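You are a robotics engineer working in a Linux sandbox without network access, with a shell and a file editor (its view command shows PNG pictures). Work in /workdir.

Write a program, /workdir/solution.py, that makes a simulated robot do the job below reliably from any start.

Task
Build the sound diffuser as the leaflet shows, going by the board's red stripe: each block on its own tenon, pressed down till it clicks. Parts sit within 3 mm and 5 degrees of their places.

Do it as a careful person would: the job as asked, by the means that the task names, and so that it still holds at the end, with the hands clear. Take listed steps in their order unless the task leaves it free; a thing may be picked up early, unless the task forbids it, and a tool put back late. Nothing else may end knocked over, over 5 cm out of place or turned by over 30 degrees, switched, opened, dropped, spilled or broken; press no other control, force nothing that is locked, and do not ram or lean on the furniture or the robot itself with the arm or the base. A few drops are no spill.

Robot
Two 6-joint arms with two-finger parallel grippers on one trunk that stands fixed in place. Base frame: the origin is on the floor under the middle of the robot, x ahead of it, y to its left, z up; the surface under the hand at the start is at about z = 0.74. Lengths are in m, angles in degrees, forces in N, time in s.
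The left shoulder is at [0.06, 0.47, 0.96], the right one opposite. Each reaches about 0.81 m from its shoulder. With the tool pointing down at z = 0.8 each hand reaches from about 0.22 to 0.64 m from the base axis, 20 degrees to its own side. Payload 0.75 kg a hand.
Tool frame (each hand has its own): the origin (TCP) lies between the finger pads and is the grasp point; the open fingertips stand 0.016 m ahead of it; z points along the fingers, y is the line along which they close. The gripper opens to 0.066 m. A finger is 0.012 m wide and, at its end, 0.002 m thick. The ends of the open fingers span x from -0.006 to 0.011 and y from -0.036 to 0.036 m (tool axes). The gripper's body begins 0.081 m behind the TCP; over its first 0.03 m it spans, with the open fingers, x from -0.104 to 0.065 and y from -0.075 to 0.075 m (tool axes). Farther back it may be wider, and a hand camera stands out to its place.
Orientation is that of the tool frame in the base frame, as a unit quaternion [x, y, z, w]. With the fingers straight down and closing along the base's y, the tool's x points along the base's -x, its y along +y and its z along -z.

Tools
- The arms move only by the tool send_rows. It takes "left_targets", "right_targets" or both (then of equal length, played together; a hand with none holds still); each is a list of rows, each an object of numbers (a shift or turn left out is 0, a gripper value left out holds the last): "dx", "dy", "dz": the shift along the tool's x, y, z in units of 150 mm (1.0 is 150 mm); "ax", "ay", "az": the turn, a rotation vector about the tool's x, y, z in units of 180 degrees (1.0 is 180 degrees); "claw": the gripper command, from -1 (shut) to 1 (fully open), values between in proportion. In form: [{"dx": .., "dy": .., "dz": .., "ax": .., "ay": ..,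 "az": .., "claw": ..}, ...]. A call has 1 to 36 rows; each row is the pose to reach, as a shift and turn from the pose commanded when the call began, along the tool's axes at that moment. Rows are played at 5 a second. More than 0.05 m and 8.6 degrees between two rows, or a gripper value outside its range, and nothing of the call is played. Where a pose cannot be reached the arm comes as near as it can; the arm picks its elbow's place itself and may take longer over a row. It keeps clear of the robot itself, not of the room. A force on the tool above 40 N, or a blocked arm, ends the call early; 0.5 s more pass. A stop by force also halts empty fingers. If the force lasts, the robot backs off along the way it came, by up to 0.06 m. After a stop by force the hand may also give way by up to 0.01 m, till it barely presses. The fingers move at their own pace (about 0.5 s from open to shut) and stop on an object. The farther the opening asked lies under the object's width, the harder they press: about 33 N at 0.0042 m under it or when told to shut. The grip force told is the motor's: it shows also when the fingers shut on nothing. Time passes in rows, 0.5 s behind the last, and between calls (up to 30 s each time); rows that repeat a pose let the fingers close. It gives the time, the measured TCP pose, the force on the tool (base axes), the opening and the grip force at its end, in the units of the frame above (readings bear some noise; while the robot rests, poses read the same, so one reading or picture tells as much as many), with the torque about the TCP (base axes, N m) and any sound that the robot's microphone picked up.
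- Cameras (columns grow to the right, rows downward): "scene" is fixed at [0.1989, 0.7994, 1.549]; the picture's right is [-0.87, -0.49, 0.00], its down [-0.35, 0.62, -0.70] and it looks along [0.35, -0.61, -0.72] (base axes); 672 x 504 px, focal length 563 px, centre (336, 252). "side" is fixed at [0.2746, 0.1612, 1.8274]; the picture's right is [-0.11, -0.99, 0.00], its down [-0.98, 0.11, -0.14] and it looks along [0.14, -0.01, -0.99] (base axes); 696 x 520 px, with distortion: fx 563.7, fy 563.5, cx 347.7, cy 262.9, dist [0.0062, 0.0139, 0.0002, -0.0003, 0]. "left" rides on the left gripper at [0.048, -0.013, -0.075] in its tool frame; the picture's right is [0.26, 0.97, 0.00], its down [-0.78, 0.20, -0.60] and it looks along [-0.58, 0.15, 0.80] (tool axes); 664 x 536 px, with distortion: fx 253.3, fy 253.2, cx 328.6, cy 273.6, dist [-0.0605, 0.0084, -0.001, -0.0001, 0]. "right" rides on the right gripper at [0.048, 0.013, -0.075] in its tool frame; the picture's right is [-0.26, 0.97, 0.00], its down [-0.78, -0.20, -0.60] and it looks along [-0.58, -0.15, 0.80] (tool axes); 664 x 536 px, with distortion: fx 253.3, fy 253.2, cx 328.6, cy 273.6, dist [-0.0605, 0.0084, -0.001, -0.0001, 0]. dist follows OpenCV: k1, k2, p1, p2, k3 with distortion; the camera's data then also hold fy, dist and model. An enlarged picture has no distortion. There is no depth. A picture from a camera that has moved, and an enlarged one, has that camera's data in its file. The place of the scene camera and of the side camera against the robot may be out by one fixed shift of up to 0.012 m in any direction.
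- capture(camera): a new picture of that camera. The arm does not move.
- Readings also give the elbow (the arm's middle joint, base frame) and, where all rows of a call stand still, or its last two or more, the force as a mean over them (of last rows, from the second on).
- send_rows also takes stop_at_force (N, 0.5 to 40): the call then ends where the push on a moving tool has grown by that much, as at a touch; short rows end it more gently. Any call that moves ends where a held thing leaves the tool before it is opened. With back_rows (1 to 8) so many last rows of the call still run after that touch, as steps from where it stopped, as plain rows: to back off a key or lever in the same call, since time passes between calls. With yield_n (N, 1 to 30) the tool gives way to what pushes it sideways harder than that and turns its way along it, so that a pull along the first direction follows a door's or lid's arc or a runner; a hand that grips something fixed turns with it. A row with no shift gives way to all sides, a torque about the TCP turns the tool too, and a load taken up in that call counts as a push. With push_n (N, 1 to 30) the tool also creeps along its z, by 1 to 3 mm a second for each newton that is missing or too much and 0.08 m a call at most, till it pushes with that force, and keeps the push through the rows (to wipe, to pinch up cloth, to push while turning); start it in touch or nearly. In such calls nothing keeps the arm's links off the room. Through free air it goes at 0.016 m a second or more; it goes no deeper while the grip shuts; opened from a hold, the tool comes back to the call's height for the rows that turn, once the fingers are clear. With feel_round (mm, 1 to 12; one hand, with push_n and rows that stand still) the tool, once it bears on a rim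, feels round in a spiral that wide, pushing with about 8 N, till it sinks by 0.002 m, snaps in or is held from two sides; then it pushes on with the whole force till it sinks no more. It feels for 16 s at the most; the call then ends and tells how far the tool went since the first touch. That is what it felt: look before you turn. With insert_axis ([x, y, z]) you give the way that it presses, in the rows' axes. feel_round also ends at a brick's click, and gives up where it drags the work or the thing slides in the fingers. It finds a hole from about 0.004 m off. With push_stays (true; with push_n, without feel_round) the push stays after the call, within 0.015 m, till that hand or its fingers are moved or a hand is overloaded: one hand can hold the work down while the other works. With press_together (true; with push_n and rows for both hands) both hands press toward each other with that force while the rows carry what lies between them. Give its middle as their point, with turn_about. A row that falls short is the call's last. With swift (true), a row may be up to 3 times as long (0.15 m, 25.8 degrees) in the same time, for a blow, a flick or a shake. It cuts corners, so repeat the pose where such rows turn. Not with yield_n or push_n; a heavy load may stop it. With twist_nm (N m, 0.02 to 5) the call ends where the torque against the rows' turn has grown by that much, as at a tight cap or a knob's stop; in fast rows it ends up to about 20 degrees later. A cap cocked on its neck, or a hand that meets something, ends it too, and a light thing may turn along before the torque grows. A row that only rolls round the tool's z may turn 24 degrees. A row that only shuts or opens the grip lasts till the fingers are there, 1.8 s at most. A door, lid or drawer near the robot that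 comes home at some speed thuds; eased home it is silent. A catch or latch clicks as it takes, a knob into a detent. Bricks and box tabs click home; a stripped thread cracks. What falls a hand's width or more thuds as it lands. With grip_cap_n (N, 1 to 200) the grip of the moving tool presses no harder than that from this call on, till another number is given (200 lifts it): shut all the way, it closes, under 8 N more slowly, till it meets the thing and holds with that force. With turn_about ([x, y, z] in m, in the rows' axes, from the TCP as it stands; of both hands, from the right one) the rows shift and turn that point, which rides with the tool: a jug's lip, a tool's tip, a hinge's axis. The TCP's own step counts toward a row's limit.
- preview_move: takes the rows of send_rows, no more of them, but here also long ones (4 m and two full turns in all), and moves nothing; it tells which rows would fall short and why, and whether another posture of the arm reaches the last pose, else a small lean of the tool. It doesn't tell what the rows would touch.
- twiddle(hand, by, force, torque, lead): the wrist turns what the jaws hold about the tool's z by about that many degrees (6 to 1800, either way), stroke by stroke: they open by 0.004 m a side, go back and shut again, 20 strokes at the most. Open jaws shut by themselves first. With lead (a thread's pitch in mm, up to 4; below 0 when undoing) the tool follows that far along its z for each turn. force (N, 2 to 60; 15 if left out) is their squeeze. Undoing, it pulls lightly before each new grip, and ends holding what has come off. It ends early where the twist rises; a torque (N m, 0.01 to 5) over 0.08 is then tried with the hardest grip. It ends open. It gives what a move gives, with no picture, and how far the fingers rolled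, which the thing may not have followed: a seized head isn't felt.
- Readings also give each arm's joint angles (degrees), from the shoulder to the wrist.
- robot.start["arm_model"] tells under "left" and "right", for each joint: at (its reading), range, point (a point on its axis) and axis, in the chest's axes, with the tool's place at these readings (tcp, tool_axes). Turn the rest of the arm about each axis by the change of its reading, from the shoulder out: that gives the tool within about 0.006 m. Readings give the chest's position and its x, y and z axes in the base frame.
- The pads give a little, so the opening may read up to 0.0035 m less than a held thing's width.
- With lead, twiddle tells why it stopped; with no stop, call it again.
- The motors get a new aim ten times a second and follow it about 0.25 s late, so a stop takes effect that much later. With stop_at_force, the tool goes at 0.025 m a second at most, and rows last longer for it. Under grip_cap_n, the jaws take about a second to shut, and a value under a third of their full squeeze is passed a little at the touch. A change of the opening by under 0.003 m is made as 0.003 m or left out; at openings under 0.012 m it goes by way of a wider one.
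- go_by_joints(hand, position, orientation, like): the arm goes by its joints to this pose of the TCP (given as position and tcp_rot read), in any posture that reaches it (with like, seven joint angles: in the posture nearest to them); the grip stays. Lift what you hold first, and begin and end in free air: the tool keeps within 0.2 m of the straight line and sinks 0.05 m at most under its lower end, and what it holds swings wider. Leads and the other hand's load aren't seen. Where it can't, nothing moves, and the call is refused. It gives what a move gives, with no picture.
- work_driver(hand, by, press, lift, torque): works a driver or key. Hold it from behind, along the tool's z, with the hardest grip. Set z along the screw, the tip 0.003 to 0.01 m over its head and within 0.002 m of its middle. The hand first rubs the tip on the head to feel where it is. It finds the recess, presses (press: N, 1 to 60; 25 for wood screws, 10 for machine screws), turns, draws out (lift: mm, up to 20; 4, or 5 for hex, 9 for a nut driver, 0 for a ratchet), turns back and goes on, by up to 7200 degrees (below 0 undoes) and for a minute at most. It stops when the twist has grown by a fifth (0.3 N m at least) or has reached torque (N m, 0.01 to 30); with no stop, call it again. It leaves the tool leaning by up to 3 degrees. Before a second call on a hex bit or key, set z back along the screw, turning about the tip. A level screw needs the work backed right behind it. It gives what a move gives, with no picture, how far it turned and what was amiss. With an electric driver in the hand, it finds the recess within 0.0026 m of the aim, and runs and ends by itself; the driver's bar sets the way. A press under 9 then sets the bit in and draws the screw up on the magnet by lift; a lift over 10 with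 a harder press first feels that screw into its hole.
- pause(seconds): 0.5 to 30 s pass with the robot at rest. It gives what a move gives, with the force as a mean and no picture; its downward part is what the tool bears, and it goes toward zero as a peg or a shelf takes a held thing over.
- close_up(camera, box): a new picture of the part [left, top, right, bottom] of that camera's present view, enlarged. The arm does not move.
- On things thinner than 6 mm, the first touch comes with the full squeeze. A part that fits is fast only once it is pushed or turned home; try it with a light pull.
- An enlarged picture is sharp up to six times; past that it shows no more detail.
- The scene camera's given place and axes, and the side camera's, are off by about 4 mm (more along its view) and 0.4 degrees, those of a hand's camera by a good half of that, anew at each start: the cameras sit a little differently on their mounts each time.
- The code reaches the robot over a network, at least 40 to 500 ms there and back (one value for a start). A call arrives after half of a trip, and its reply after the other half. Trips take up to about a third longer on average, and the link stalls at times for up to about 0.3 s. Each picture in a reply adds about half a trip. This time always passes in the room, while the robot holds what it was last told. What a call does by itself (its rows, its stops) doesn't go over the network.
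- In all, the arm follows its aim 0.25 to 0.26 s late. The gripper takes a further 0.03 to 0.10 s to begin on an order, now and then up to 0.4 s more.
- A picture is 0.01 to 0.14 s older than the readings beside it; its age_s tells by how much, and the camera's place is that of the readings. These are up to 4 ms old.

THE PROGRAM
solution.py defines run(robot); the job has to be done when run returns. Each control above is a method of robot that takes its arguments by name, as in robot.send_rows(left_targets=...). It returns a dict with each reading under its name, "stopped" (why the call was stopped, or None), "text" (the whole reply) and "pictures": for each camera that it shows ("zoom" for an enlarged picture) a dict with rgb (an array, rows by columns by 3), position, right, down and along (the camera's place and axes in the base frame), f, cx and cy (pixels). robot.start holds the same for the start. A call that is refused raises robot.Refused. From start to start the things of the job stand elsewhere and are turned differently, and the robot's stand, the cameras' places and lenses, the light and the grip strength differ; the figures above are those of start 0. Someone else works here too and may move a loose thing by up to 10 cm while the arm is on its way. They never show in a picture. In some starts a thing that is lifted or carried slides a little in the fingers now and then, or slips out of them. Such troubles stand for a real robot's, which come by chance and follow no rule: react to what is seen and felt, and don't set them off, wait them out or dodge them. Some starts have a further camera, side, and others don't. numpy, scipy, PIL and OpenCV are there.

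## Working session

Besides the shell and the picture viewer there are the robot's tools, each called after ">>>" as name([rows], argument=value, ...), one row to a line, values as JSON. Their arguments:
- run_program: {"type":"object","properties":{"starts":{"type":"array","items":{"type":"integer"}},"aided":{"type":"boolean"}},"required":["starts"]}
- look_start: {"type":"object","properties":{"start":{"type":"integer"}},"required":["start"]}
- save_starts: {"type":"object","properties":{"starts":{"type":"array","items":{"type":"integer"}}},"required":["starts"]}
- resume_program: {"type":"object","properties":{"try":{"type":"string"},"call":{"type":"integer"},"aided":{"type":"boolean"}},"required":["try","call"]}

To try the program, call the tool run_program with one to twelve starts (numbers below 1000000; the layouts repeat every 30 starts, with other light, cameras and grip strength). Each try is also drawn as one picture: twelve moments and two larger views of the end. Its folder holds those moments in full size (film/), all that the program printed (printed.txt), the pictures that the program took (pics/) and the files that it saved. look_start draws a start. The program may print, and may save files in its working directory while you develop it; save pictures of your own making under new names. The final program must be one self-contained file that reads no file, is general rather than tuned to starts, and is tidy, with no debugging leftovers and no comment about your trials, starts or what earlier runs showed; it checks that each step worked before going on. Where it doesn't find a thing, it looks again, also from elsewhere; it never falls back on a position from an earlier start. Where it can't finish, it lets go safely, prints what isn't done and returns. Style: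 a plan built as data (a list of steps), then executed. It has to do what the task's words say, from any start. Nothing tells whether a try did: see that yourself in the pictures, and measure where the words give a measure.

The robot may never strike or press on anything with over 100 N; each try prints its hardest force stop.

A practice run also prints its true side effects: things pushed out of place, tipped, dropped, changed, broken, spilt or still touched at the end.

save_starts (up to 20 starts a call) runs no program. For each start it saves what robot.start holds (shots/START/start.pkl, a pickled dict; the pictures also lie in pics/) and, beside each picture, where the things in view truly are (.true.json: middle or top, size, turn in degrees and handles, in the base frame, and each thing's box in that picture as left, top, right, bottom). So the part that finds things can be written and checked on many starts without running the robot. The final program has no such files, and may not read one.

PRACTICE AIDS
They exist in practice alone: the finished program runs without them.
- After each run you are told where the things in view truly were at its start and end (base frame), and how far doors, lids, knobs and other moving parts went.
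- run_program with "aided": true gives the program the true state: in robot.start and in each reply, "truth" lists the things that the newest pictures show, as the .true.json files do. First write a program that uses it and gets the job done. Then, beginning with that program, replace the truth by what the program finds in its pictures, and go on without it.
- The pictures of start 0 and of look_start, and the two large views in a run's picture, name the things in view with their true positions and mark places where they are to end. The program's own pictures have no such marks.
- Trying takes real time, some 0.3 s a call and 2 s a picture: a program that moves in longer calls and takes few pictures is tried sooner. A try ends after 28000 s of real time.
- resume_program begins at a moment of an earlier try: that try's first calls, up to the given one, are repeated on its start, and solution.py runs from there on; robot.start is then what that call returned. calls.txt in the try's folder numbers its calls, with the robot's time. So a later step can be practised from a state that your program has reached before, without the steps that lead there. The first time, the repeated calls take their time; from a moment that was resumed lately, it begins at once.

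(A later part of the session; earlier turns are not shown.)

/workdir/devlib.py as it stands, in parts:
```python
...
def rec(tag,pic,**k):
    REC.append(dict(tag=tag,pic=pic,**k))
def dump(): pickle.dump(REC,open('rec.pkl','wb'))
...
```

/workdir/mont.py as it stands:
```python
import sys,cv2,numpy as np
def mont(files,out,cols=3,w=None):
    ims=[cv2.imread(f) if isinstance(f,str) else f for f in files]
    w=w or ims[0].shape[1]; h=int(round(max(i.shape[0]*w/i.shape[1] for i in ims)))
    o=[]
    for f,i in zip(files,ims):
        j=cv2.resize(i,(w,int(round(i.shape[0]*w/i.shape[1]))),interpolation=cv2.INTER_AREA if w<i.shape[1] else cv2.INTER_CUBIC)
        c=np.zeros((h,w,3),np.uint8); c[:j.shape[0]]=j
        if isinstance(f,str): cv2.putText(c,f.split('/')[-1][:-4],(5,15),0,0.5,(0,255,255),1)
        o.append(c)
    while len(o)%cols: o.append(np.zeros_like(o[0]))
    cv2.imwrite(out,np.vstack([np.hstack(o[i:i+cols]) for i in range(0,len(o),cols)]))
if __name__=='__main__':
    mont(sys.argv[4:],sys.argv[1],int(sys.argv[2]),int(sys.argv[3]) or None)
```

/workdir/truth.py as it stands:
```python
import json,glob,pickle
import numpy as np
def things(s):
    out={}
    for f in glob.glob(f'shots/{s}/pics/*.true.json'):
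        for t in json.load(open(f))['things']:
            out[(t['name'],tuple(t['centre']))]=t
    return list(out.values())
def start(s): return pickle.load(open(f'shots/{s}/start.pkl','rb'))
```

View /workdir/view/m.png

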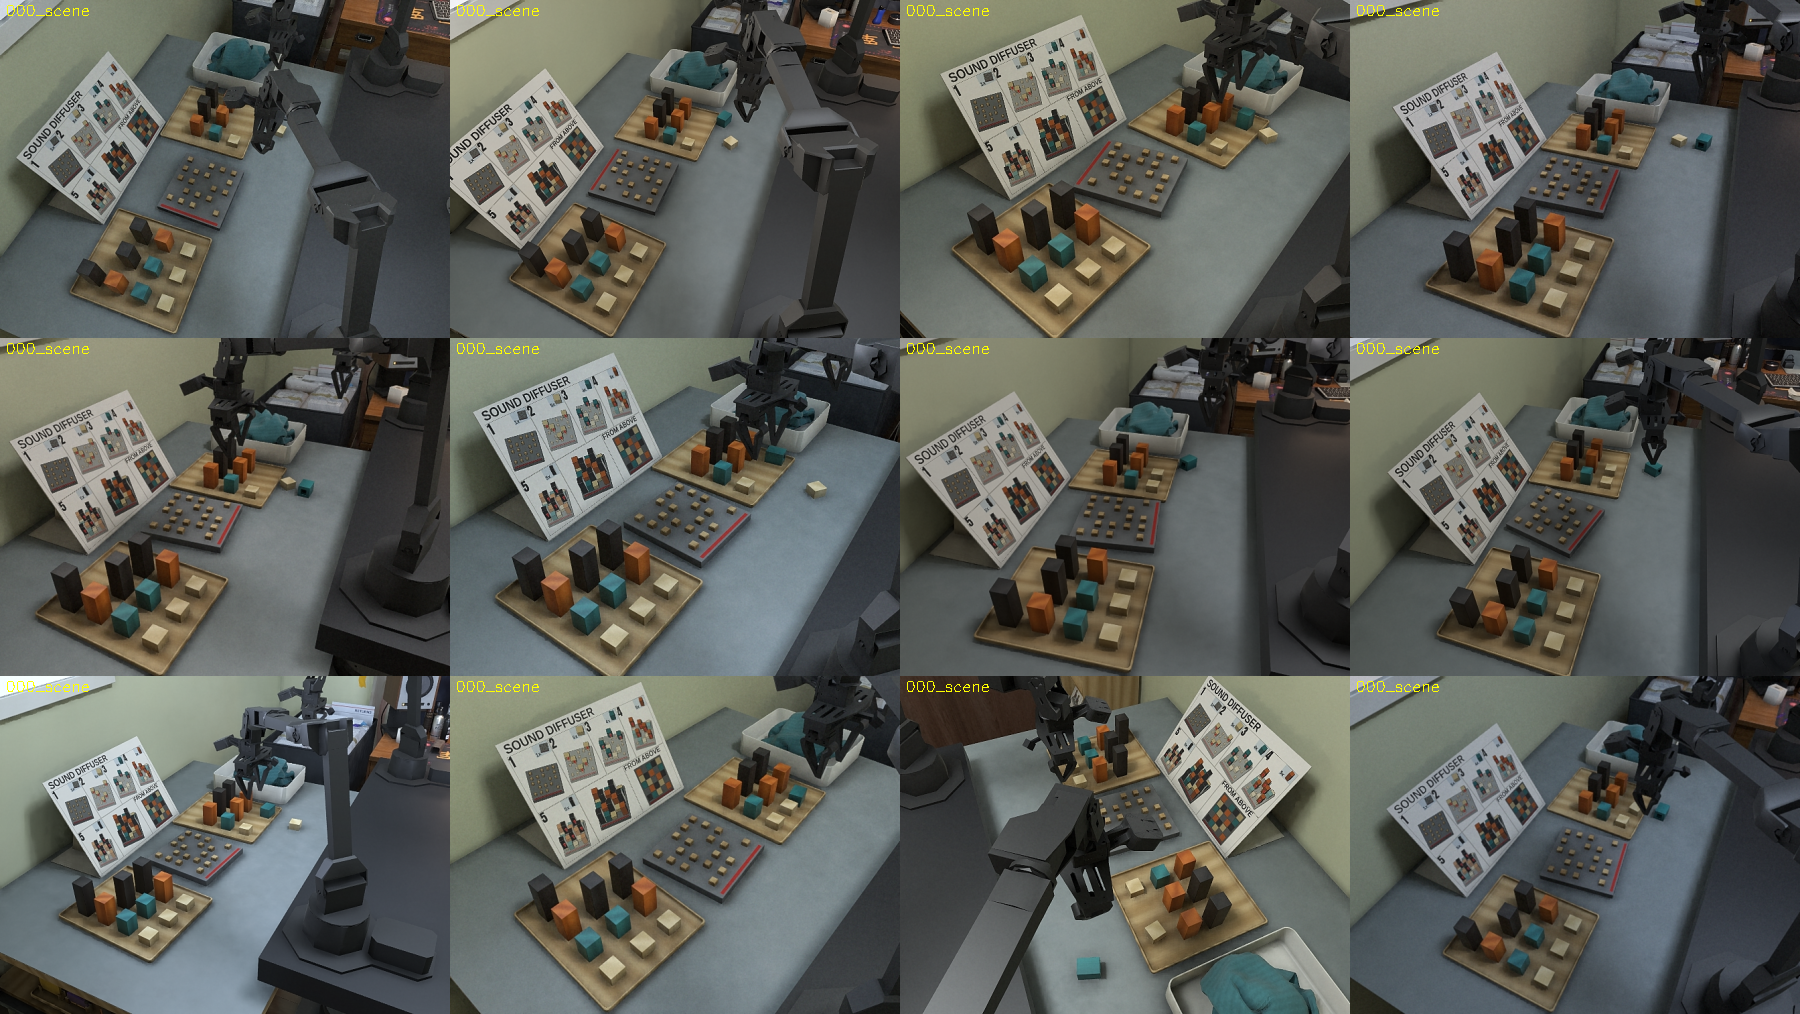

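View /workdir/view/f.png

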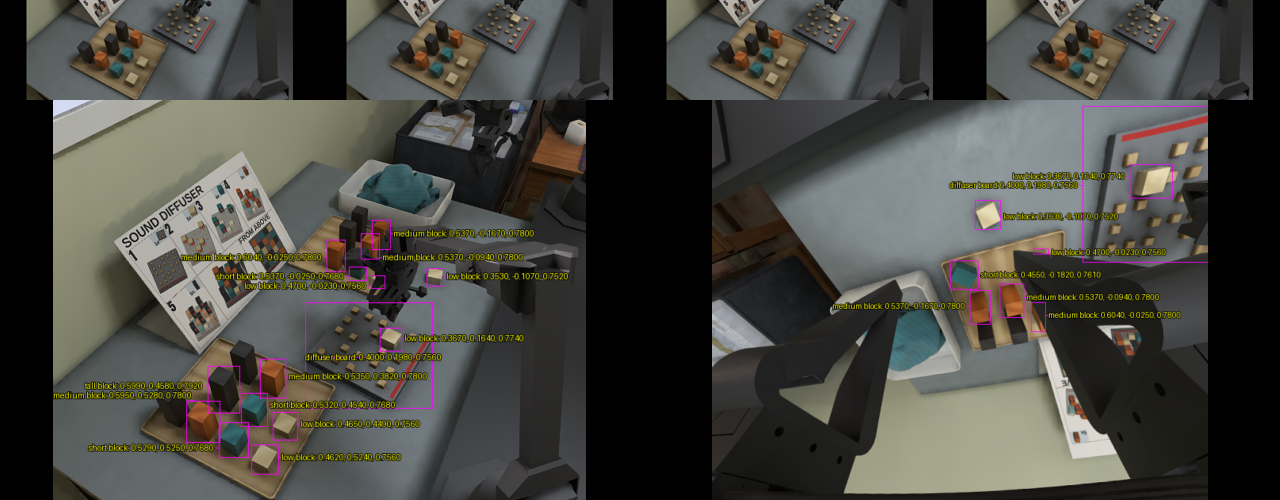

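```bash
cd /workdir && python3 - <<'EOF'
from truth import *
np.set_printoptions(precision=4,suppress=True,linewidth=160)
s=start(0); m=s['arm_model']['left']
for k,v in m.items(): print(k,v)
print(s['arm_model']['right']['point'],s['arm_model']['right']['axis'])
for i in (1,2,3,7,22,31):
    s=start(i); m=s['arm_model']['left']; print(i,s['chest position'],m['point'][0],s['left_position'],s['right_position'],[ (t['centre'],t['yaw']) for t in things(i) if 'board' in t['name']], {k:(v['rgb'].shape,round(v['f'])) for k,v in s['pictures'].items()})
print({k:v for k,v in start(3)['pictures']['left'].items() if k!='rgb'})
print({t['name'] for i in range(30) for t in things(i)})
EOF
ls runs/00[1-4]*/pics | head -40
```

```text
at [50.51, 9.45, 0.0, 74.77, -0.08, 96.51, 50.35]
range [[-175.0, 175.0], [-104.0, 70.0], [0.0, 0.0], [2.0, 178.0], [-175.0, 175.0], [-105.0, 126.0], [-175.0, 175.0]]
point [[0.06, 0.47, -0.048], [0.06, 0.47, 0.0], [0.06, 0.47, 0.0], [0.1287, 0.3867, 0.2862], [0.2552, 0.2331, 0.3063], [0.3185, 0.1563, 0.3164], [0.3177, 0.1574, 0.2116]]
axis [[0.0, 0.0, -1.0], [0.7718, 0.6359, 0.0], [0.0, 0.0, 0.0], [0.7718, 0.6359, 0.0], [-0.6327, 0.7678, -0.1007], [0.7717, 0.636, 0.0014], [0.007, -0.0107, 0.9999]]
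slides [False, False, False, False, False, False, False]
tcp [0.3172, 0.1584, 0.1166]
tool_axes [[-1.0, 0.0019, 0.0062], [0.0019, 0.9999, 0.0107], [-0.0062, 0.0107, -0.9999]]
[[0.06, -0.47, -0.0481], [0.06, -0.47, 0.0], [0.06, -0.47, 0.0], [0.1307, -0.3834, 0.2847], [0.2572, -0.2286, 0.2912], [0.3205, -0.1512, 0.2945], [0.3198, -0.1522, 0.1897]] [[0.0, 0.0, 1.0], [-0.7744, 0.6327, 0.0], [0.0, 0.0, 0.0], [-0.7744, 0.6327, 0.0], [0.6324, 0.774, 0.0326], [-0.7744, 0.6328, -0.0006], [-0.0066, -0.0091, -0.9999]]
1 [0.0, 0.0001, 0.96] [0.06, 0.47, -0.048] [0.3448, 0.0781, 0.9821] [0.3856, -0.2459, 0.9857] [([0.502, 0.136, 0.756], 179.0)] {'scene': ((504, 672, 3), 516), 'right': ((536, 664, 3), 253), 'left': ((536, 664, 3), 253), 'side': ((520, 696, 3), 544)}
2 [0.0, -0.0002, 0.9601] [0.06, 0.47, -0.048] [0.2814, 0.0692, 1.0621] [0.3494, -0.2306, 1.0548] [([0.568, 0.128, 0.756], 92.0)] {'scene': ((504, 672, 3), 523), 'right': ((536, 664, 3), 253), 'left': ((536, 664, 3), 253), 'side': ((520, 696, 3), 621)}
3 [0.0001, -0.0002, 0.9598] [0.06, 0.47, -0.048] [0.3649, 0.2049, 1.0383] [0.3428, -0.0862, 1.0063] [([0.562, 0.235, 0.756], 106.0)] {'scene': ((504, 672, 3), 660), 'right': ((536, 664, 3), 253), 'left': ((536, 664, 3), 253), 'side': ((520, 696, 3), 569)}
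7 [0.0001, -0.0002, 0.9598] [0.06, 0.47, -0.048] [0.4374, 0.3544, 1.0043] [0.2881, -0.0305, 1.0417] [([0.561, 0.319, 0.756], -84.0)] {'scene': ((504, 672, 3), 579), 'right': ((536, 664, 3), 253), 'left': ((536, 664, 3), 253), 'side': ((520, 696, 3), 511)}
22 [0.0, 0.0, 0.9599] [0.06, 0.47, -0.048] [0.3774, 0.1806, 1.0099] [0.3217, -0.1476, 1.0306] [([0.554, 0.191, 0.756], -93.0)] {'scene': ((504, 672, 3), 542), 'right': ((536, 664, 3), 253), 'left': ((536, 664, 3), 253), 'side': ((520, 696, 3), 698)}
31 [-0.0001, 0.0, 0.9599] [0.06, 0.47, -0.048] [0.3447, 0.0798, 0.9878] [0.3193, -0.1539, 1.0673] [([0.502, 0.136, 0.756], 179.0)] {'scene': ((504, 672, 3), 557), 'right': ((536, 664, 3), 253), 'left': ((536, 664, 3), 253), 'side': ((520, 696, 3), 583)}
{'position': array([0.3177, 0.1918, 1.1132]), 'right': array([-0.2526,  0.9675,  0.0113]), 'down': array([0.7813, 0.1972, 0.5922]), 'along': array([ 0.5708,  0.1584, -0.8057]), 'f': 253.3, 'cx': 328.6, 'cy': 273.6, 'fy': 253.2, 'dist': array([-0.0605,  0.0084, -0.001 , -0.0001,  0.    ]), 'model': 'radial', 'age_s': 0.037}
{'tall block', 'short block', 'diffuser board', 'medium block', 'low block'}
runs/003_start0/pics:
000_left.json
000_left.png
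000_right.json
000_right.png
000_scene.json
000_scene.png
000_side.json
000_side.png
001_zoom.json
001_zoom.png
002_zoom.json
002_zoom.png
003_zoom.json
003_zoom.png
004_zoom.json
004_zoom.png
005_zoom.json
005_zoom.png
006_zoom.json
006_zoom.png
007_zoom.json
007_zoom.png

runs/004_start0/pics:
000_left.json
000_left.png
000_right.json
000_right.png
000_scene.json
000_scene.png
000_side.json
000_side.png
004_left.json
004_left.png
005_zoom.json
005_zoom.png
009_left.json
009_left.png
010_scene.json
```

```bash
cd /workdir && python3 mont.py view/m.png 4 450 runs/003_start0/pics/00[1-7]_zoom.png shots/3/pics/*_left.png shots/13/pics/*_left.png shots/14/pics/*_right.png shots/22/pics/*_right.png shots/26/pics/*_left.png
```

```text
(no output)
```

View /workdir/view/m.png

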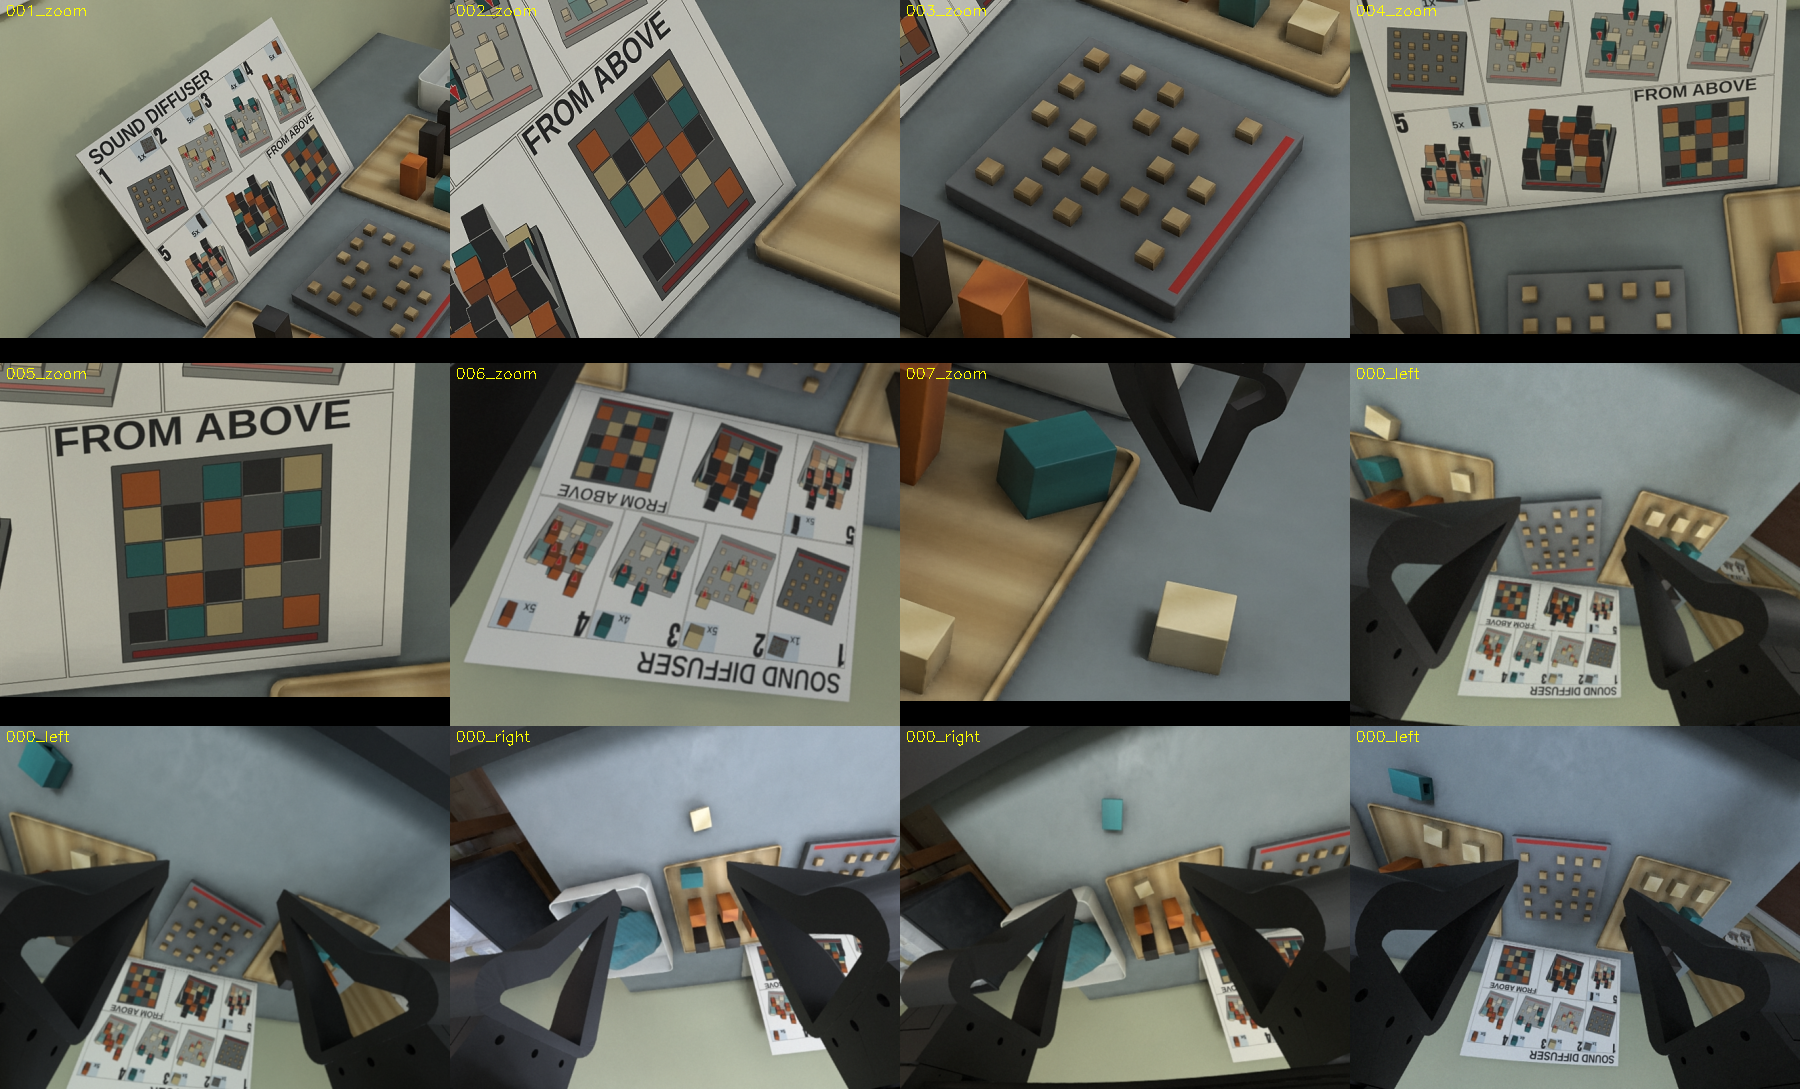

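```bash
mkdir -p /workdir/src /workdir/old && cd /workdir && mv a[1-6].py devlib.py exp.py vis0.py vpart.py kin.py hand5.pkl old/ && cat > src/10_geometry.py <<'EOF'
import itertools
from dataclasses import dataclass, field

import cv2
import numpy as np
from scipy.spatial.transform import Rotation

MM = 0.001
DEG = np.pi / 180


class Trouble(Exception):
    """A step did not come off; the message says what was seen or felt."""


# ---------------------------------------------------------------- geometry


def rot(vector):
    return cv2.Rodrigues(np.array(vector, float))[0]


def rot_y(angle):
    c, s = np.cos(angle), np.sin(angle)
    return np.array([[c, 0, s], [0, 1, 0], [-s, 0, c]])


def rot_z(angle):
    c, s = np.cos(angle), np.sin(angle)
    return np.array([[c, -s, 0], [s, c, 0], [0, 0, 1]])


def rotvec(R):
    return Rotation.from_matrix(R).as_rotvec()


def frame(R=np.eye(3), p=(0, 0, 0)):
    M = np.eye(4)
    M[:3, :3], M[:3, 3] = R, p
    return M


def inv(M):
    return frame(M[:3, :3].T, -M[:3, :3].T @ M[:3, 3])


def apply(M, points):
    return np.asarray(points) @ M[:3, :3].T + M[:3, 3]


def raised(M, dz):
    return frame(p=(0, 0, dz)) @ M


def nudged(M, twist):
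    """M shifted by twist[:3] and turned about its own origin by twist[3:], in its parent's axes."""
    return frame(rot(twist[3:]) @ M[:3, :3], M[:3, 3] + twist[:3])


def gap(A, B):
    """The twist that nudges B onto A."""
    return np.r_[A[:3, 3] - B[:3, 3], rotvec(A[:3, :3] @ B[:3, :3].T)]


def yaw_of(M):
    return np.arctan2(M[1, 0], M[0, 0])


def tilt_of(M):
    return np.arccos(np.clip(M[2, 2], -1, 1))


def wrap(angle, period=2 * np.pi):
    return (angle + period / 2) % period - period / 2


def norm(v):
    return np.linalg.norm(v, axis=-1)


def tool_down(p, yaw=0.0, lean=0.0):
    """Tool pose at p, its camera looking along the heading yaw, its fingers leaning that way by lean."""
    return frame(rot_z(yaw) @ rot_y(np.pi - lean), p)
EOF
cat > src/20_arm.py <<'EOF'


# ---------------------------------------------------------------- the arms

JOINTS = [0, 1, 3, 4, 5, 6]
FULL_OPENING = 66 * MM


class Linkage:
    """Closed-form kinematics of a six-joint arm with a spherical wrist."""

    def __init__(self, start, side):
        model = start["arm_model"][side]
        points = np.array(model["point"]) + start["chest position"]
        tcp = np.add(model["tcp"], start["chest position"])
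        self.shoulder, elbow, wrist = points[1], points[3], points[5]
        self.upper, self.fore, self.hand = norm(elbow - self.shoulder), norm(wrist - elbow), norm(tcp - wrist)
        self.bend = np.arccos((elbow - self.shoulder)[2] / self.upper) - model["at"][1] * DEG
        self.low, self.high = np.array(model["range"])[JOINTS].T * DEG + [[3 * DEG], [-3 * DEG]]
        self.low[2], self.low[4] = self.bend + 10 * DEG, 12 * DEG

    def pose(self, q):
        base = rot_z(q[0])
        forearm = base @ rot_y(q[1] + q[2])
        R = forearm @ rot_z(q[3]) @ rot_y(q[4]) @ rot_z(q[5])
        upper = base @ rot_y(q[1] + self.bend)
        return frame(R, self.shoulder + self.upper * upper[:, 2] + self.fore * forearm[:, 2] + self.hand * R[:, 2])

    def joints(self, M):
        d = M[:3, 3] - self.hand * M[:3, 2] - self.shoulder
        cosine = (d @ d - self.upper**2 - self.fore**2) / (2 * self.upper * self.fore)
        elbow = np.arccos(np.clip(cosine, -1, 1))
        inner = np.arctan2(self.fore * np.sin(elbow), self.upper + self.fore * np.cos(elbow))
        base, upper = np.arctan2(d[1], d[0]), np.arctan2(norm(d[:2]), d[2]) - inner
        W = (rot_z(base) @ rot_y(upper + elbow)).T @ M[:3, :3]
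        wrist = np.arctan2(W[1, 2], W[0, 2]), np.arccos(np.clip(W[2, 2], -1, 1)), np.arctan2(W[2, 1], -W[2, 0])
        return np.array([base, upper - self.bend, elbow + self.bend, *wrist])

    def reaches(self, M):
        q = self.joints(M)
        return bool(np.all((q > self.low) & (q < self.high)) and abs(q[3]) < 100 * DEG)


class Slack:
    """How far each joint stays from its aim: a sag, and friction against the way it last went."""

    def __init__(self):
        self.sag = np.array([0, 0.4, -0.15, 0, 0.15, 0]) * DEG
        self.friction = np.array([0.2, 1.1, 0.45, 0.25, 0.35, 0.3]) * DEG
        self.doubt = np.array([np.diag([0.3, 0.3]) * f**2 for f in self.friction])

    def aim(self, q, way):
        return q - self.sag + self.friction * way

    def learn(self, aim, q, way, travel):
        """One Kalman step a joint; way is 0 for a joint that stood still."""
        for j, lag in enumerate(q - aim):
            self.doubt[j] += np.diag([1, 0.3]) * self.friction[j] ** 2 * (0.002 + travel**2)
            held_back = abs(lag - self.sag[j]) > self.friction[j]
            side = way[j] or (np.sign(self.sag[j] - lag) if held_back else 0)
            if side:
                h = np.array([1, -side])
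                gain = self.doubt[j] @ h / (h @ self.doubt[j] @ h + (0.04 * DEG) ** 2)
                step = gain * (lag - self.sag[j] + side * self.friction[j])
                self.sag[j] += step[0]
                self.friction[j] = np.clip(self.friction[j] + step[1], 0.05 * DEG, 2.5 * DEG)
                self.doubt[j] -= np.outer(gain, h @ self.doubt[j])


def camera_pose(picture):
    axes = np.stack([picture["right"], picture["down"], picture["along"]], 1)
    return frame(Rotation.from_matrix(axes).as_matrix(), picture["position"])


class Arm:
    """One arm. Poses given to it and by it are true poses: readings corrected by the joint offsets."""

    def __init__(self, robot, side):
        self.robot, self.side = robot, side
        self.links, self.slack = Linkage(robot.start, side), Slack()
        self.offsets = np.zeros(6)
        self.take(robot.start)
        self.commanded = self.links.pose(self.q)
        self.mount_as_told = inv(self.commanded) @ camera_pose(robot.start["pictures"][side])
        self.mount = self.mount_as_told
        self.opening = FULL_OPENING
        self.clicks = 0

    def take(self, reply):
        R = Rotation.from_quat(reply[self.side + "_tcp_rot"]).as_matrix()
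        self.q = self.links.joints(frame(R, reply[self.side + "_position"]))
        self.width = reply[self.side + "_grip_width"]
        self.force = np.array(reply[self.side + "_ft_force"])

    @property
    def pose(self):
        return self.links.pose(self.q + self.offsets)

    def route(self, goals, stride):
        """Joint readings, one set a row, along straight lines through the goals."""
        rows, start = [], self.pose
        for goal in goals:
            a, b = self.links.joints(start), self.links.joints(goal)
            turn = abs(b - a) @ [1, 0, 0, 1, 0, 1] + abs((b - a) @ [0, 1, 1, 0, 1, 0])
            fine = int(turn / (2 * DEG)) + 2
            Rs = [self.links.pose(a + (b - a) * t)[:3, :3] for t in np.linspace(0, 1, fine)]
            swing = sum(norm(rotvec(R.T @ S)) for R, S in zip(Rs, Rs[1:]))
            count = int(max(norm(goal[:3, 3] - start[:3, 3]) / stride, swing / (7 * DEG))) + 1
            for t in np.arange(1, count + 1) / count:
                R = self.links.pose(a + (b - a) * t)[:3, :3]
                rows.append(self.links.joints(frame(R, start[:3, 3] * (1 - t) + goal[:3, 3] * t)) - self.offsets)
            start = goal
        return np.array(rows)

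    def play(self, poses):
        """Sends commanded poses, adding rows where two lie too far apart."""
        rows, last = [], self.commanded
        for M in poses:
            step = gap(M, last)
            count = int(max(norm(step[:3]) / (49 * MM), norm(step[3:]) / (8.4 * DEG))) + 1
            rows += [nudged(last, step * (i + 1) / count) for i in range(count)]
            last = M
        claw = 2 * self.opening / FULL_OPENING - 1
        for first in range(0, len(rows), 36):
            targets = []
            for M in rows[first : first + 36]:
                D = inv(self.commanded) @ M
                values = np.r_[D[:3, 3] / 0.15, rotvec(D[:3, :3]) / np.pi, claw]
                targets.append(dict(zip(("dx", "dy", "dz", "ax", "ay", "az", "claw"), values.tolist())))
            reply = self.robot.send_rows(**{self.side + "_targets": targets})
            self.take(reply)
            self.commanded = M
            self.clicks += any(word in str(reply.get("heard")) for word in ("snap", "click"))
            if reply["stopped"]:
                self.commanded = self.links.pose(self.q)
                raise Trouble(reply["stopped"])

    def move(self, *goals, stride=40 * MM, free=True):
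        """Goes through the goals, aiming past each joint's friction. free: nothing is in touch."""
        before = self.q
        rows = self.route(goals, stride)
        ways = np.clip(np.diff(np.vstack([before, rows]), axis=0) / (0.06 * DEG), -1, 1)
        aims = self.slack.aim(rows, ways)
        self.play([self.links.pose(q) for q in aims])
        if free:
            went = self.q - (before if len(rows) == 1 else rows[-2] - ways[-1] * DEG * (abs(ways[-1]) == 1))
            sliding = (abs(went) > 0.1 * DEG) & (abs(self.q - before) > 0.1 * DEG) & (went * ways[-1] > 0)
            self.slack.learn(aims[-1], self.q, np.sign(went) * sliding, norm(self.q[:3] - before[:3]))

    def grip(self, opening):
        self.opening = opening
        self.play([self.commanded])
EOF
cat > dev.py <<'EOF'


# ==== dev only
import pickle, time
np.set_printoptions(precision=2, suppress=True, linewidth=200)
_LOG = open('log.txt', 'a')
def log(*a): print(*a, file=_LOG, flush=True)
EOF
cat > exp.py <<'EOF'
def run(robot):
    L=Arm(robot,'left'); rng=np.random.default_rng(0)
    log(L.q/DEG, robot.start['left_joint angles'], L.links.bend/DEG, L.links.upper,L.links.fore,L.links.hand)
    for k in range(8):
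        G=tool_down([rng.uniform(.3,.46),rng.uniform(.12,.3),0.95],rng.choice([0,-1.57,-3.14 if 0 else 0])+rng.uniform(-.2,.2))
        L.move(raised(G,0.04)); log('G',G[:3,3],L.q/DEG)
        for i in range(6):
            G=raised(G,-0.003 if i<5 else -0.02)
            if i==3: G=nudged(G,np.r_[rng.normal(0,.0015,2),0,rng.normal(0,.005,3)])
            q0=L.q; L.move(G,stride=0.012); e=gap(L.pose,G); b=apply(L.pose,[0,0,.06])-apply(G,[0,0,.06])
            log(i,'bot',b/MM,'rot',e[3:]/DEG,'qerr',(L.q-L.links.joints(G))/DEG,'d',(L.q-q0)/DEG,'sag',L.slack.sag/DEG,'fr',L.slack.friction/DEG)
EOF
cat > build.sh <<'EOF'
#!/bin/sh
# build.sh [extra files]: sources + dev + extras -> solution.py ; lib.py = sources only
cd /workdir; cat src/*.py > lib.py; cat lib.py "$@" > solution.py; python3 -m py_compile solution.py
EOF
chmod +x build.sh; ./build.sh dev.py exp.py
```

```text
(no output)
```

>>> run_program(starts=[1])

```text
start 1: the program ran to its end; ended at 64 s after 56 calls; force stops 0; side effects: none; picture: runs/012_start1/film.png
truly, at the start (base frame, m): diffuser board middle [0.502, 0.136, 0.756], turned 179.0 degrees; low block middle [0.46, 0.48, 0.756], turned -89.0 degrees; low block middle [0.47, -0.073, 0.756], turned -90.0 degrees; low block middle [0.461, 0.405, 0.756], turned -89.0 degrees; low block middle [0.337, -0.173, 0.752], turned 173.0 degrees; low block middle [0.462, 0.334, 0.756], turned -89.0 degrees; short block middle [0.381, -0.257, 0.757], turned -92.0 degrees; short block middle [0.527, 0.479, 0.768], turned -89.0 degrees; short block middle [0.537, -0.075, 0.768], turned -90.0 degrees; short block middle [0.528, 0.408, 0.768], turned -89.0 degrees; medium block middle [0.537, -0.144, 0.78], turned -90.0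 degrees; medium block middle [0.529, 0.336, 0.78], turned -89.0 degrees; medium block middle [0.537, -0.217, 0.78], turned -90.0 degrees; medium block middle [0.594, 0.479, 0.78], turned -89.0 degrees; medium block middle [0.604, -0.075, 0.78], turned -90.0 degrees; tall block middle [0.595, 0.409, 0.792], turned -89.0 degrees
truly, at the end (base frame, m): diffuser board middle [0.502, 0.136, 0.756], turned 179.0 degrees; low block middle [0.46, 0.48, 0.756], turned -89.0 degrees; low block middle [0.47, -0.073, 0.756], turned -90.0 degrees; low block middle [0.461, 0.405, 0.756], turned -89.0 degrees; low block middle [0.337, -0.173, 0.752], turned 173.0 degrees; low block middle [0.462, 0.334, 0.756], turned -89.0 degrees; short block middle [0.381, -0.257, 0.757], turned -92.0 degrees; short block middle [0.527, 0.479, 0.768], turned -89.0 degrees; short block middle [0.537, -0.075, 0.768], turned -90.0 degrees; short block middle [0.528, 0.408, 0.768], turned -89.0 degrees; medium block middle [0.537, -0.144, 0.78], turned -90.0 degrees; medium block middle [0.529, 0.336, 0.78], turned -89.0 degrees; medium block middle [0.537, -0.217, 0.78], turned -90.0 degrees; medium block middle [0.594, 0.479, 0.78], turned -89.0 degrees; medium block middle [0.604, -0.075, 0.78], turned -90.0 degrees; tall block middle [0.595, 0.409, 0.792], turned -89.0 degrees
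```

```bash
cd /workdir && cat runs/012_start1/log.txt | cut -c1-260
```

```text
[-54.01  26.7   66.99   0.03  87.14 -53.9 ] [53.9, 26.7, 0.0, 67.0, 0.0, 87.2, 53.8] 11.233298287031088 0.305807308611158 0.3000458131685893 0.19982467315124022
G [0.4  0.17 0.95] [-41.44  19.57  76.38  -0.21  83.75 -30.28]
0 bot [ 0.34  0.24 -0.7 ] rot [-0.09  0.24 -0.06] qerr [ 0.18  0.15 -0.1  -0.23  0.07  0.29] d [ 0.21  1.86  5.93 -0.02 -7.38  0.24] sag [ 0.12  0.36 -0.21 -0.33  0.14  0.06] fr [0.13 0.93 0.48 0.17 0.33 0.31]
1 bot [-0.23 -0.28 -0.8 ] rot [-0.11  0.01 -0.06] qerr [ 0.01 -0.02  0.18 -0.1  -0.23  0.09] d [-0.17 -0.03  0.65  0.14 -0.81 -0.2 ] sag [ 0.12  0.36 -0.14 -0.35  0.06  0.08] fr [0.14 0.93 0.45 0.2  0.3  0.33]
2 bot [-0.29 -0.   -0.6 ] rot [-0.14 -0.22 -0.06] qerr [-0.05 -0.23  0.48  0.04 -0.5  -0.  ] d [-0.06 -0.06  0.65  0.14 -0.78 -0.09] sag [ 0.12  0.24  0.03 -0.35 -0.07  0.08] fr [0.14 0.98 0.39 0.19 0.24 0.33]
3 bot [1.03 0.35 1.  ] rot [-0.04 -0.42  0.03] qerr [-0.02 -0.24  0.19  0.25 -0.28 -0.12] d [-0.03  0.25 -0.12  0.31  0.23 -0.  ] sag [ 0.12  0.11  0.12 -0.3  -0.21  0.04] fr [0.14 1.03 0.48 0.16 0.38 0.37]
4 bot [ 0.08  0.74 -0.9 ] rot [ 0.23  0.02 -0.42] qerr [-0.02  0.11  0.01  0.17  0.04  0.36] d [ 0.    0.51  0.17 -0.08 -0.18  0.48] sag [ 0.12  0.16  0.12 -0.25 -0.2   0.14] fr [0.14 1.01 0.48 0.2  0.39 0.3 ]
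5 bot [-1.7  0.1  0.1] rot [-0.09  0.28  0.03] qerr [ 0.01 -0.13  0.19 -0.26  0.09  0.06] d [ 0.03  0.93  2.32 -0.43 -3.27 -0.3 ] sag [ 0.12  0.09  0.2  -0.31 -0.17  0.16] fr [0.14 1.03 0.45 0.16 0.4  0.32]
G [0.45 0.27 0.95] [-27.3   16.62  81.36  -0.32  82.51 -15.89]
0 bot [ 0.23  0.03 -0.1 ] rot [-0.21  0.25 -0.08] qerr [ 0.19  0.15 -0.2  -0.31  0.19  0.36] d [-0.06  1.7   5.65  0.01 -7.71  0.09] sag [ 0.31  0.27  0.09 -0.57  0.16  0.51] fr [0.14 1.01 0.53 0.25 0.39 0.39]
1 bot [ 1.05 -1.19 -1.  ] rot [-0.03 -0.34  0.37] qerr [-0.15  0.06  0.11  0.14 -0.49 -0.56] d [-0.34  0.07  0.67  0.44 -1.19 -0.92] sag [ 0.28  0.27  0.13 -0.53  0.    0.33] fr [0.11 1.01 0.51 0.24 0.29 0.28]
2 bot [-1.28 -1.64 -1.5 ] rot [-0.08  0.35  0.03] qerr [-0.13  0.24 -0.07 -0.24  0.11 -0.09] d [ 0.02  0.35  0.17 -0.38  0.08  0.47] sag [ 0.25  0.41  0.1  -0.62  0.    0.3 ] fr [0.14 0.95 0.52 0.16 0.29 0.3 ]
3 bot [-0.16 -0.42 -1.6 ] rot [ 0.    0.13 -0.27] qerr [-0.02  0.2   0.02 -0.06 -0.1   0.26] d [-0.05 -0.64  1.6  -0.05 -1.47  0.43] sag [ 0.25  0.52  0.11 -0.62 -0.03  0.37] fr [0.14 1.04 0.52 0.16 0.27 0.25]
4 bot [-0.36 -0.22 -0.7 ] rot [ 0.    0.13 -0.04] qerr [-0.01  0.1  -0.01 -0.06  0.03  0.04] d [ 0.01  0.07  0.31 -0.   -0.38 -0.22] sag [ 0.25  0.52  0.11 -0.63 -0.02  0.38] fr [0.14 1.04 0.52 0.17 0.27 0.26]
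5 bot [-0.01 -0.08  1.4 ] rot [-0.15 -0.2   0.07] qerr [ 0.01 -0.29  0.16 -0.04 -0.12 -0.05] d [ 0.02  0.89  2.26  0.02 -3.51 -0.08] sag [ 0.25  0.34  0.18 -0.63 -0.05  0.38] fr [0.14 1.12 0.5  0.17 0.26 0.26]
G [0.39 0.17 0.95] [-42.3   16.79  80.74   0.46  82.41  58.02]
0 bot [0.13 0.61 1.4 ] rot [ 0.06 -0.25 -0.68] qerr [-0.05 -0.25  0.11  0.22 -0.    0.57] d [ 0.05  1.4   6.17 -0.24 -7.65  1.11] sag [ 0.19  0.18  0.1  -0.22  0.01  0.34] fr [0.12 1.17 0.4  0.13 0.23 0.28]
1 bot [-1.09 -0.58 -0.5 ] rot [-0.13  0.34 -0.11] qerr [ 0.04  0.09 -0.03 -0.34  0.11  0.24] d [ 0.09  0.5   0.22 -0.55 -0.4  -0.33] sag [ 0.19  0.23  0.09 -0.31  0.04  0.45] fr [0.12 1.15 0.4  0.07 0.26 0.38]
2 bot [-0.26  0.33 -1.1 ] rot [0.26 0.22 0.46] qerr [-0.02  0.27 -0.19  0.05  0.26 -0.5 ] d [-0.06  0.34  0.19  0.39 -0.36 -0.74] sag [ 0.19  0.39  0.03 -0.3   0.1   0.3 ] fr [0.12 1.11 0.43 0.06 0.29 0.27]
3 bot [ 0.4  -0.03 -0.  ] rot [-0.17 -0.17 -0.14] qerr [ 0.04 -0.15  0.22 -0.02 -0.32  0.18] d [ 0.19  0.32 -0.12 -0.17 -0.53  0.81] sag [ 0.21  0.3   0.13 -0.3   0.03  0.35] fr [0.11 1.13 0.52 0.06 0.26 0.23]
4 bot [-0.13  0.77  0.  ] rot [0.02 0.14 0.35] qerr [ 0.11 -0.02  0.03 -0.08  0.1  -0.22] d [ 0.07  0.3   0.14 -0.07 -0.08 -0.39] sag [ 0.23  0.29  0.14 -0.31  0.05  0.3 ] fr [0.12 1.13 0.51 0.06 0.27 0.19]
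5 bot [-0.98 -0.94 -0.2 ] rot [-0.09 -0.1   0.19] qerr [-0.18 -0.11  0.21  0.   -0.23 -0.36] d [-0.29  1.14  2.3   0.08 -3.68 -0.14] sag [ 0.19  0.22  0.23 -0.31 -0.01  0.21] fr [0.1  1.16 0.47 0.06 0.24 0.25]
G [0.46 0.3  0.95] [-23.46  15.88  82.23  -0.44  81.69  62.4 ]
0 bot [-0.27  0.05 -2.4 ] rot [-0.1  0.4 -0. ] qerr [ 0.14  0.35 -0.06 -0.26  0.03  0.21] d [ 0.12  1.94  6.    0.19 -7.4   0.04] sag [ 0.22  0.49  0.02 -0.49 -0.07  0.39] fr [0.1  1.03 0.44 0.15 0.29 0.27]
1 bot [ 0.85  0.48 -0.1 ] rot [-0.16 -0.01 -0.  ] qerr [ 0.19  0.06 -0.06 -0.15 -0.06  0.23] d [ 0.05 -0.14  0.35  0.1  -0.61  0.02] sag [ 0.26  0.52  0.   -0.52 -0.09  0.46] fr [0.13 1.06 0.46 0.16 0.27 0.32]
2 bot [0.52 0.56 0.  ] rot [ 0.01 -0.16 -0.  ] qerr [ 0.05 -0.08  0.11  0.07 -0.19  0.03] d [-0.14  0.03  0.53  0.23 -0.64 -0.2 ] sag [ 0.27  0.48  0.04 -0.51 -0.13  0.47] fr [0.14 1.08 0.44 0.16 0.25 0.33]
3 bot [-1.27  0.51 -0.6 ] rot [0.05 0.37 0.24] qerr [ 0.06  0.08 -0.   -0.11  0.28 -0.16] d [-0.14  0.45  0.04 -0.22 -0.05 -0.48] sag [ 0.28  0.52  0.04 -0.54 -0.07  0.43] fr [0.14 1.07 0.44 0.13 0.28 0.31]
4 bot [-0.11 -0.63 -0.2 ] rot [-0.19  0.12  0.01] qerr [ 0.05  0.07 -0.06 -0.23  0.03  0.11] d [-0.01  0.16  0.28 -0.12 -0.76  0.27] sag [ 0.29  0.56  0.01 -0.58 -0.07  0.47] fr [0.15 1.05 0.45 0.15 0.28 0.28]
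5 bot [-0.82  0.31  0.4 ] rot [0.14 0.13 0.01] qerr [-0.05 -0.04 -0.02  0.08  0.23 -0.08] d [-0.1   1.16  2.14  0.31 -3.16 -0.19] sag [ 0.29  0.54  0.01 -0.56 -0.01  0.44] fr [0.15 1.06 0.45 0.15 0.3  0.26]
G [0.38 0.18 0.95] [-42.1   15.51  82.66   0.23  81.95  38.63]
0 bot [ 1.31 -0.28 -1.8 ] rot [ 0.25 -0.06  0.11] qerr [-0.05  0.41 -0.27  0.23 -0.02 -0.22] d [-0.19  2.75  4.77  0.01 -7.52 -0.06] sag [ 0.36  0.35  0.43 -0.42 -0.05  0.26] fr [0.17 1.12 0.77 0.2  0.31 0.28]
1 bot [-0.04 -0.91 -0.2 ] rot [-0.16 -0.01 -0.21] qerr [-0.03  0.02  0.01 -0.12 -0.15  0.22] d [ 0.02 -0.23  0.63 -0.35 -0.64  0.44] sag [ 0.36  0.36  0.43 -0.45 -0.1   0.33] fr [0.17 1.13 0.77 0.19 0.28 0.24]
2 bot [0.79 0.36 0.3 ] rot [ 0.1  -0.24  0.11] qerr [-0.03 -0.04  0.01  0.24 -0.07 -0.21] d [-0.01  0.1   0.35  0.36 -0.44 -0.43] sag [ 0.36  0.34  0.44 -0.36 -0.12  0.26] fr [0.17 1.14 0.77 0.11 0.27 0.18]
3 bot [-0.8  -0.22  0.5 ] rot [ 0.25 -0.04 -0.28] qerr [-0.22  0.01 -0.11  0.22  0.24 -0.01] d [ 0.39  0.15  0.33 -0.61 -0.15  0.57] sag [ 0.27  0.35  0.38 -0.32 -0.06  0.25] fr [0.24 1.14 0.79 0.14 0.3  0.18]
4 bot [-0.17  0.19 -0.1 ] rot [ 0.16  0.04 -0.11] qerr [-0.05  0.07 -0.09  0.1   0.15  0.03] d [ 0.16  0.24  0.36 -0.12 -0.6   0.04] sag [ 0.25  0.39  0.34 -0.31 -0.03  0.25] fr [0.25 1.13 0.8  0.15 0.31 0.18]
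5 bot [0.03 0.28 0.2 ] rot [0.16 0.04 0.05] qerr [-0.03  0.07 -0.14  0.1   0.21 -0.11] d [ 0.03  1.26  2.04 -0.01 -3.3  -0.1 ] sag [ 0.25  0.43  0.26 -0.29  0.03  0.25] fr [0.25 1.11 0.82 0.16 0.33 0.18]
G [0.35 0.19 0.95] [-43.82   9.99  89.41   0.05  79.81  37.26]
0 bot [-1.64  1.14 -2.1 ] rot [ 0.22  0.26 -0.07] qerr [-0.03  0.05  0.35 -0.02 -0.06  0.04] d [ 0.23  2.11  7.17 -0.07 -8.14  0.24] sag [ 0.12  0.44 -0.33 -0.28  0.23  0.17] fr [0.19 1.09 0.32 0.15 0.2  0.14]
1 bot [ 0.72 -0.15 -0.7 ] rot [-0.15 -0.17  0.09] qerr [ 0.05 -0.03  0.19  0.01 -0.38 -0.05] d [ 0.08  0.1   0.18  0.03 -0.85 -0.09] sag [ 0.12  0.42 -0.33 -0.28  0.13  0.17] fr [0.19 1.09 0.32 0.15 0.13 0.14]
2 bot [-0.56  0.69 -1.2 ] rot [ 0.07  0.09 -0.07] qerr [ 0.02  0.01  0.23 -0.01 -0.12  0.09] d [-0.03  0.23  0.38 -0.02 -0.27  0.14] sag [ 0.12  0.43 -0.25 -0.28  0.1   0.21] fr [0.19 1.09 0.27 0.15 0.11 0.11]
3 bot [-0.28  0.49 -0.9 ] rot [ 0.12 -0.16 -0.01] qerr [-0.1  -0.07  0.28  0.21 -0.25 -0.16] d [ 0.33  0.42 -0.05  0.34  0.11  0.06] sag [ 0.09  0.39 -0.13 -0.2   0.02  0.17] fr [0.2  1.1  0.38 0.11 0.19 0.14]
4 bot [ 0.64  0.5  -0.1 ] rot [ 0.03 -0.09 -0.01] qerr [ 0.06 -0.01  0.03  0.09 -0.07  0.04] d [ 0.16  0.26  0.08 -0.12 -0.34  0.2 ] sag [ 0.1   0.38 -0.13 -0.17  0.01  0.18] fr [0.2  1.1  0.38 0.13 0.18 0.13]
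5 bot [-0.06  1.2   0.4 ] rot [ 0.03 -0.09 -0.01] qerr [ 0.06 -0.21  0.23  0.09 -0.06  0.04] d [ 0.    1.2   2.26  0.01 -3.46 -0.01] sag [ 0.1   0.25 -0.04 -0.16 -0.    0.18] fr [0.2  1.14 0.34 0.14 0.17 0.13]
G [0.34 0.28 0.95] [-34.46  -2.9  106.34  -0.43  76.15 -30.57]
0 bot [-0.75 -0.3  -2.  ] rot [-0.22  0.24  0.2 ] qerr [ 0.13  0.12  0.27 -0.34 -0.32  0.06] d [-0.06  3.17  5.89  0.09 -8.59 -0.27] sag [ 0.26 -0.07  0.11 -0.58 -0.09  0.37] fr [0.19 0.95 0.29 0.15 0.05 0.21]
1 bot [-0.92  0.02 -0.5 ] rot [-0.11  0.12  0.2 ] qerr [ 0.04 -0.07  0.19 -0.17 -0.09 -0.1 ] d [-0.09  0.03  0.28  0.17 -0.34 -0.16] sag [ 0.27 -0.1   0.18 -0.62 -0.11  0.33] fr [0.2  0.96 0.27 0.18 0.05 0.2 ]
2 bot [-0.09 -0.23  0.  ] rot [ 0.23 -0.01 -0.37] qerr [-0.19  0.11 -0.13  0.21  0.15  0.1 ] d [-0.22  0.4   0.02  0.38 -0.34  0.2 ] sag [ 0.21 -0.05  0.14 -0.58 -0.08  0.37] fr [0.16 0.94 0.28 0.15 0.07 0.17]
3 bot [-0.6   0.21  0.2 ] rot [ 0.02  0.1  -0.07] qerr [ 0.   -0.05  0.01 -0.04  0.13  0.09] d [ 0.13 -0.01  0.59  0.14 -0.78 -0.05] sag [ 0.21 -0.05  0.15 -0.59 -0.06  0.39] fr [0.16 0.94 0.28 0.16 0.08 0.18]
4 bot [ 0.73  0.85 -0.1 ] rot [ 0.25 -0.02  0.05] qerr [ 0.02  0.13 -0.14  0.24  0.13 -0.12] d [ 0.02  0.41  0.19  0.28 -0.57 -0.21] sag [ 0.21  0.03  0.11 -0.55 -0.05  0.37] fr [0.16 0.92 0.29 0.13 0.09 0.17]
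5 bot [0.02 0.31 0.9 ] rot [ 0.02 -0.01  0.05] qerr [ 0.03 -0.11 -0.06  0.02  0.17 -0.03] d [ 0.    1.47  2.19 -0.2  -3.79  0.06] sag [ 0.21 -0.04  0.1  -0.54 -0.03  0.37] fr [0.16 0.94 0.29 0.14 0.1  0.17]
G [0.36 0.16 0.95] [-45.76  16.12  82.04   0.27  82.23 -36.5 ]
0 bot [-0.05 -0.87  0.8 ] rot [0.25 0.21 0.09] qerr [-0.1   0.34 -0.68  0.02  0.66 -0.19] d [-0.23  2.09  4.95 -0.25 -7.11 -0.2 ] sag [ 0.23  0.17 -0.1  -0.35  0.38  0.23] fr [0.17 0.88 0.67 0.2  0.28 0.13]
1 bot [-0.74  0.9  -2.9 ] rot [0.12 0.1  0.09] qerr [ 0.01  0.08  0.46  0.01 -0.37 -0.09] d [ 0.1  -0.11  1.49 -0.01 -1.55  0.1 ] sag [ 0.24  0.21  0.1  -0.35  0.27  0.19] fr [0.16 0.91 0.56 0.2  0.2  0.16]
2 bot [ 0.52 -0.28  0.3 ] rot [-0.14 -0.33 -0.02] qerr [-0.06 -0.19  0.23  0.15 -0.37 -0.08] d [-0.07 -0.11  0.12  0.14 -0.51  0.01] sag [ 0.24  0.12  0.2  -0.35  0.19  0.17] fr [0.16 0.98 0.64 0.2  0.15 0.18]
3 bot [-0.89  0.49 -0.9 ] rot [ 0.11  0.   -0.17] qerr [-0.08 -0.06  0.27  0.08 -0.13  0.07] d [ 0.12  0.31  0.37 -0.46  0.    0.03] sag [ 0.21  0.09  0.31 -0.32  0.15  0.17] fr [0.18 0.99 0.57 0.21 0.18 0.18]
4 bot [-0.62  0.18  0.  ] rot [ 0.01  0.13 -0.06] qerr [ 0.01 -0.02  0.04 -0.09  0.08  0.1 ] d [ 0.09  0.2   0.11 -0.17 -0.3   0.03] sag [ 0.21  0.08  0.32 -0.35  0.17  0.19] fr [0.18 0.99 0.57 0.2  0.19 0.19]
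5 bot [ 1.34 -1.05  0.4 ] rot [-0.02 -0.22 -0.06] qerr [-0.05  0.14 -0.3   0.15 -0.   -0.05] d [-0.06  1.42  1.76  0.23 -3.44 -0.12] sag [ 0.21  0.16  0.19 -0.25  0.17  0.19] fr [0.18 0.97 0.61 0.11 0.19 0.19]
```

```bash
cd /workdir && cat > exp.py <<'EOF'
def run(robot):
    L=Arm(robot,'left'); rec=[]
    real=robot.send_rows
    class R:
        def send_rows(s,**k):
            r=real(**k); s.last=r; return r
    L.robot=R()
    L.move(tool_down([0.4,0.2,0.93],0.1)); q0=L.links.joints(L.commanded)
    seq=list(np.arange(1,13))+list(np.arange(11,-13,-1))+list(np.arange(-11,1))+[12,-12,12,4,-4,4,-4,8,0,8,0,-8,0]
    for k in seq:
        a=q0+k*DEG*np.array([0.06,0.2,0.1,0.06,-0.08,0.06]); L.play([L.links.pose(a)]); r=L.robot.last
        rec.append(dict(a=a,q=L.q,j=r['left_joint angles'],p=r['left_position'],r=r['left_tcp_rot'],c=r['chest position']))
    pickle.dump(rec,open('rec.pkl','wb'))
EOF
./build.sh dev.py exp.py
```

```text
(no output)
```

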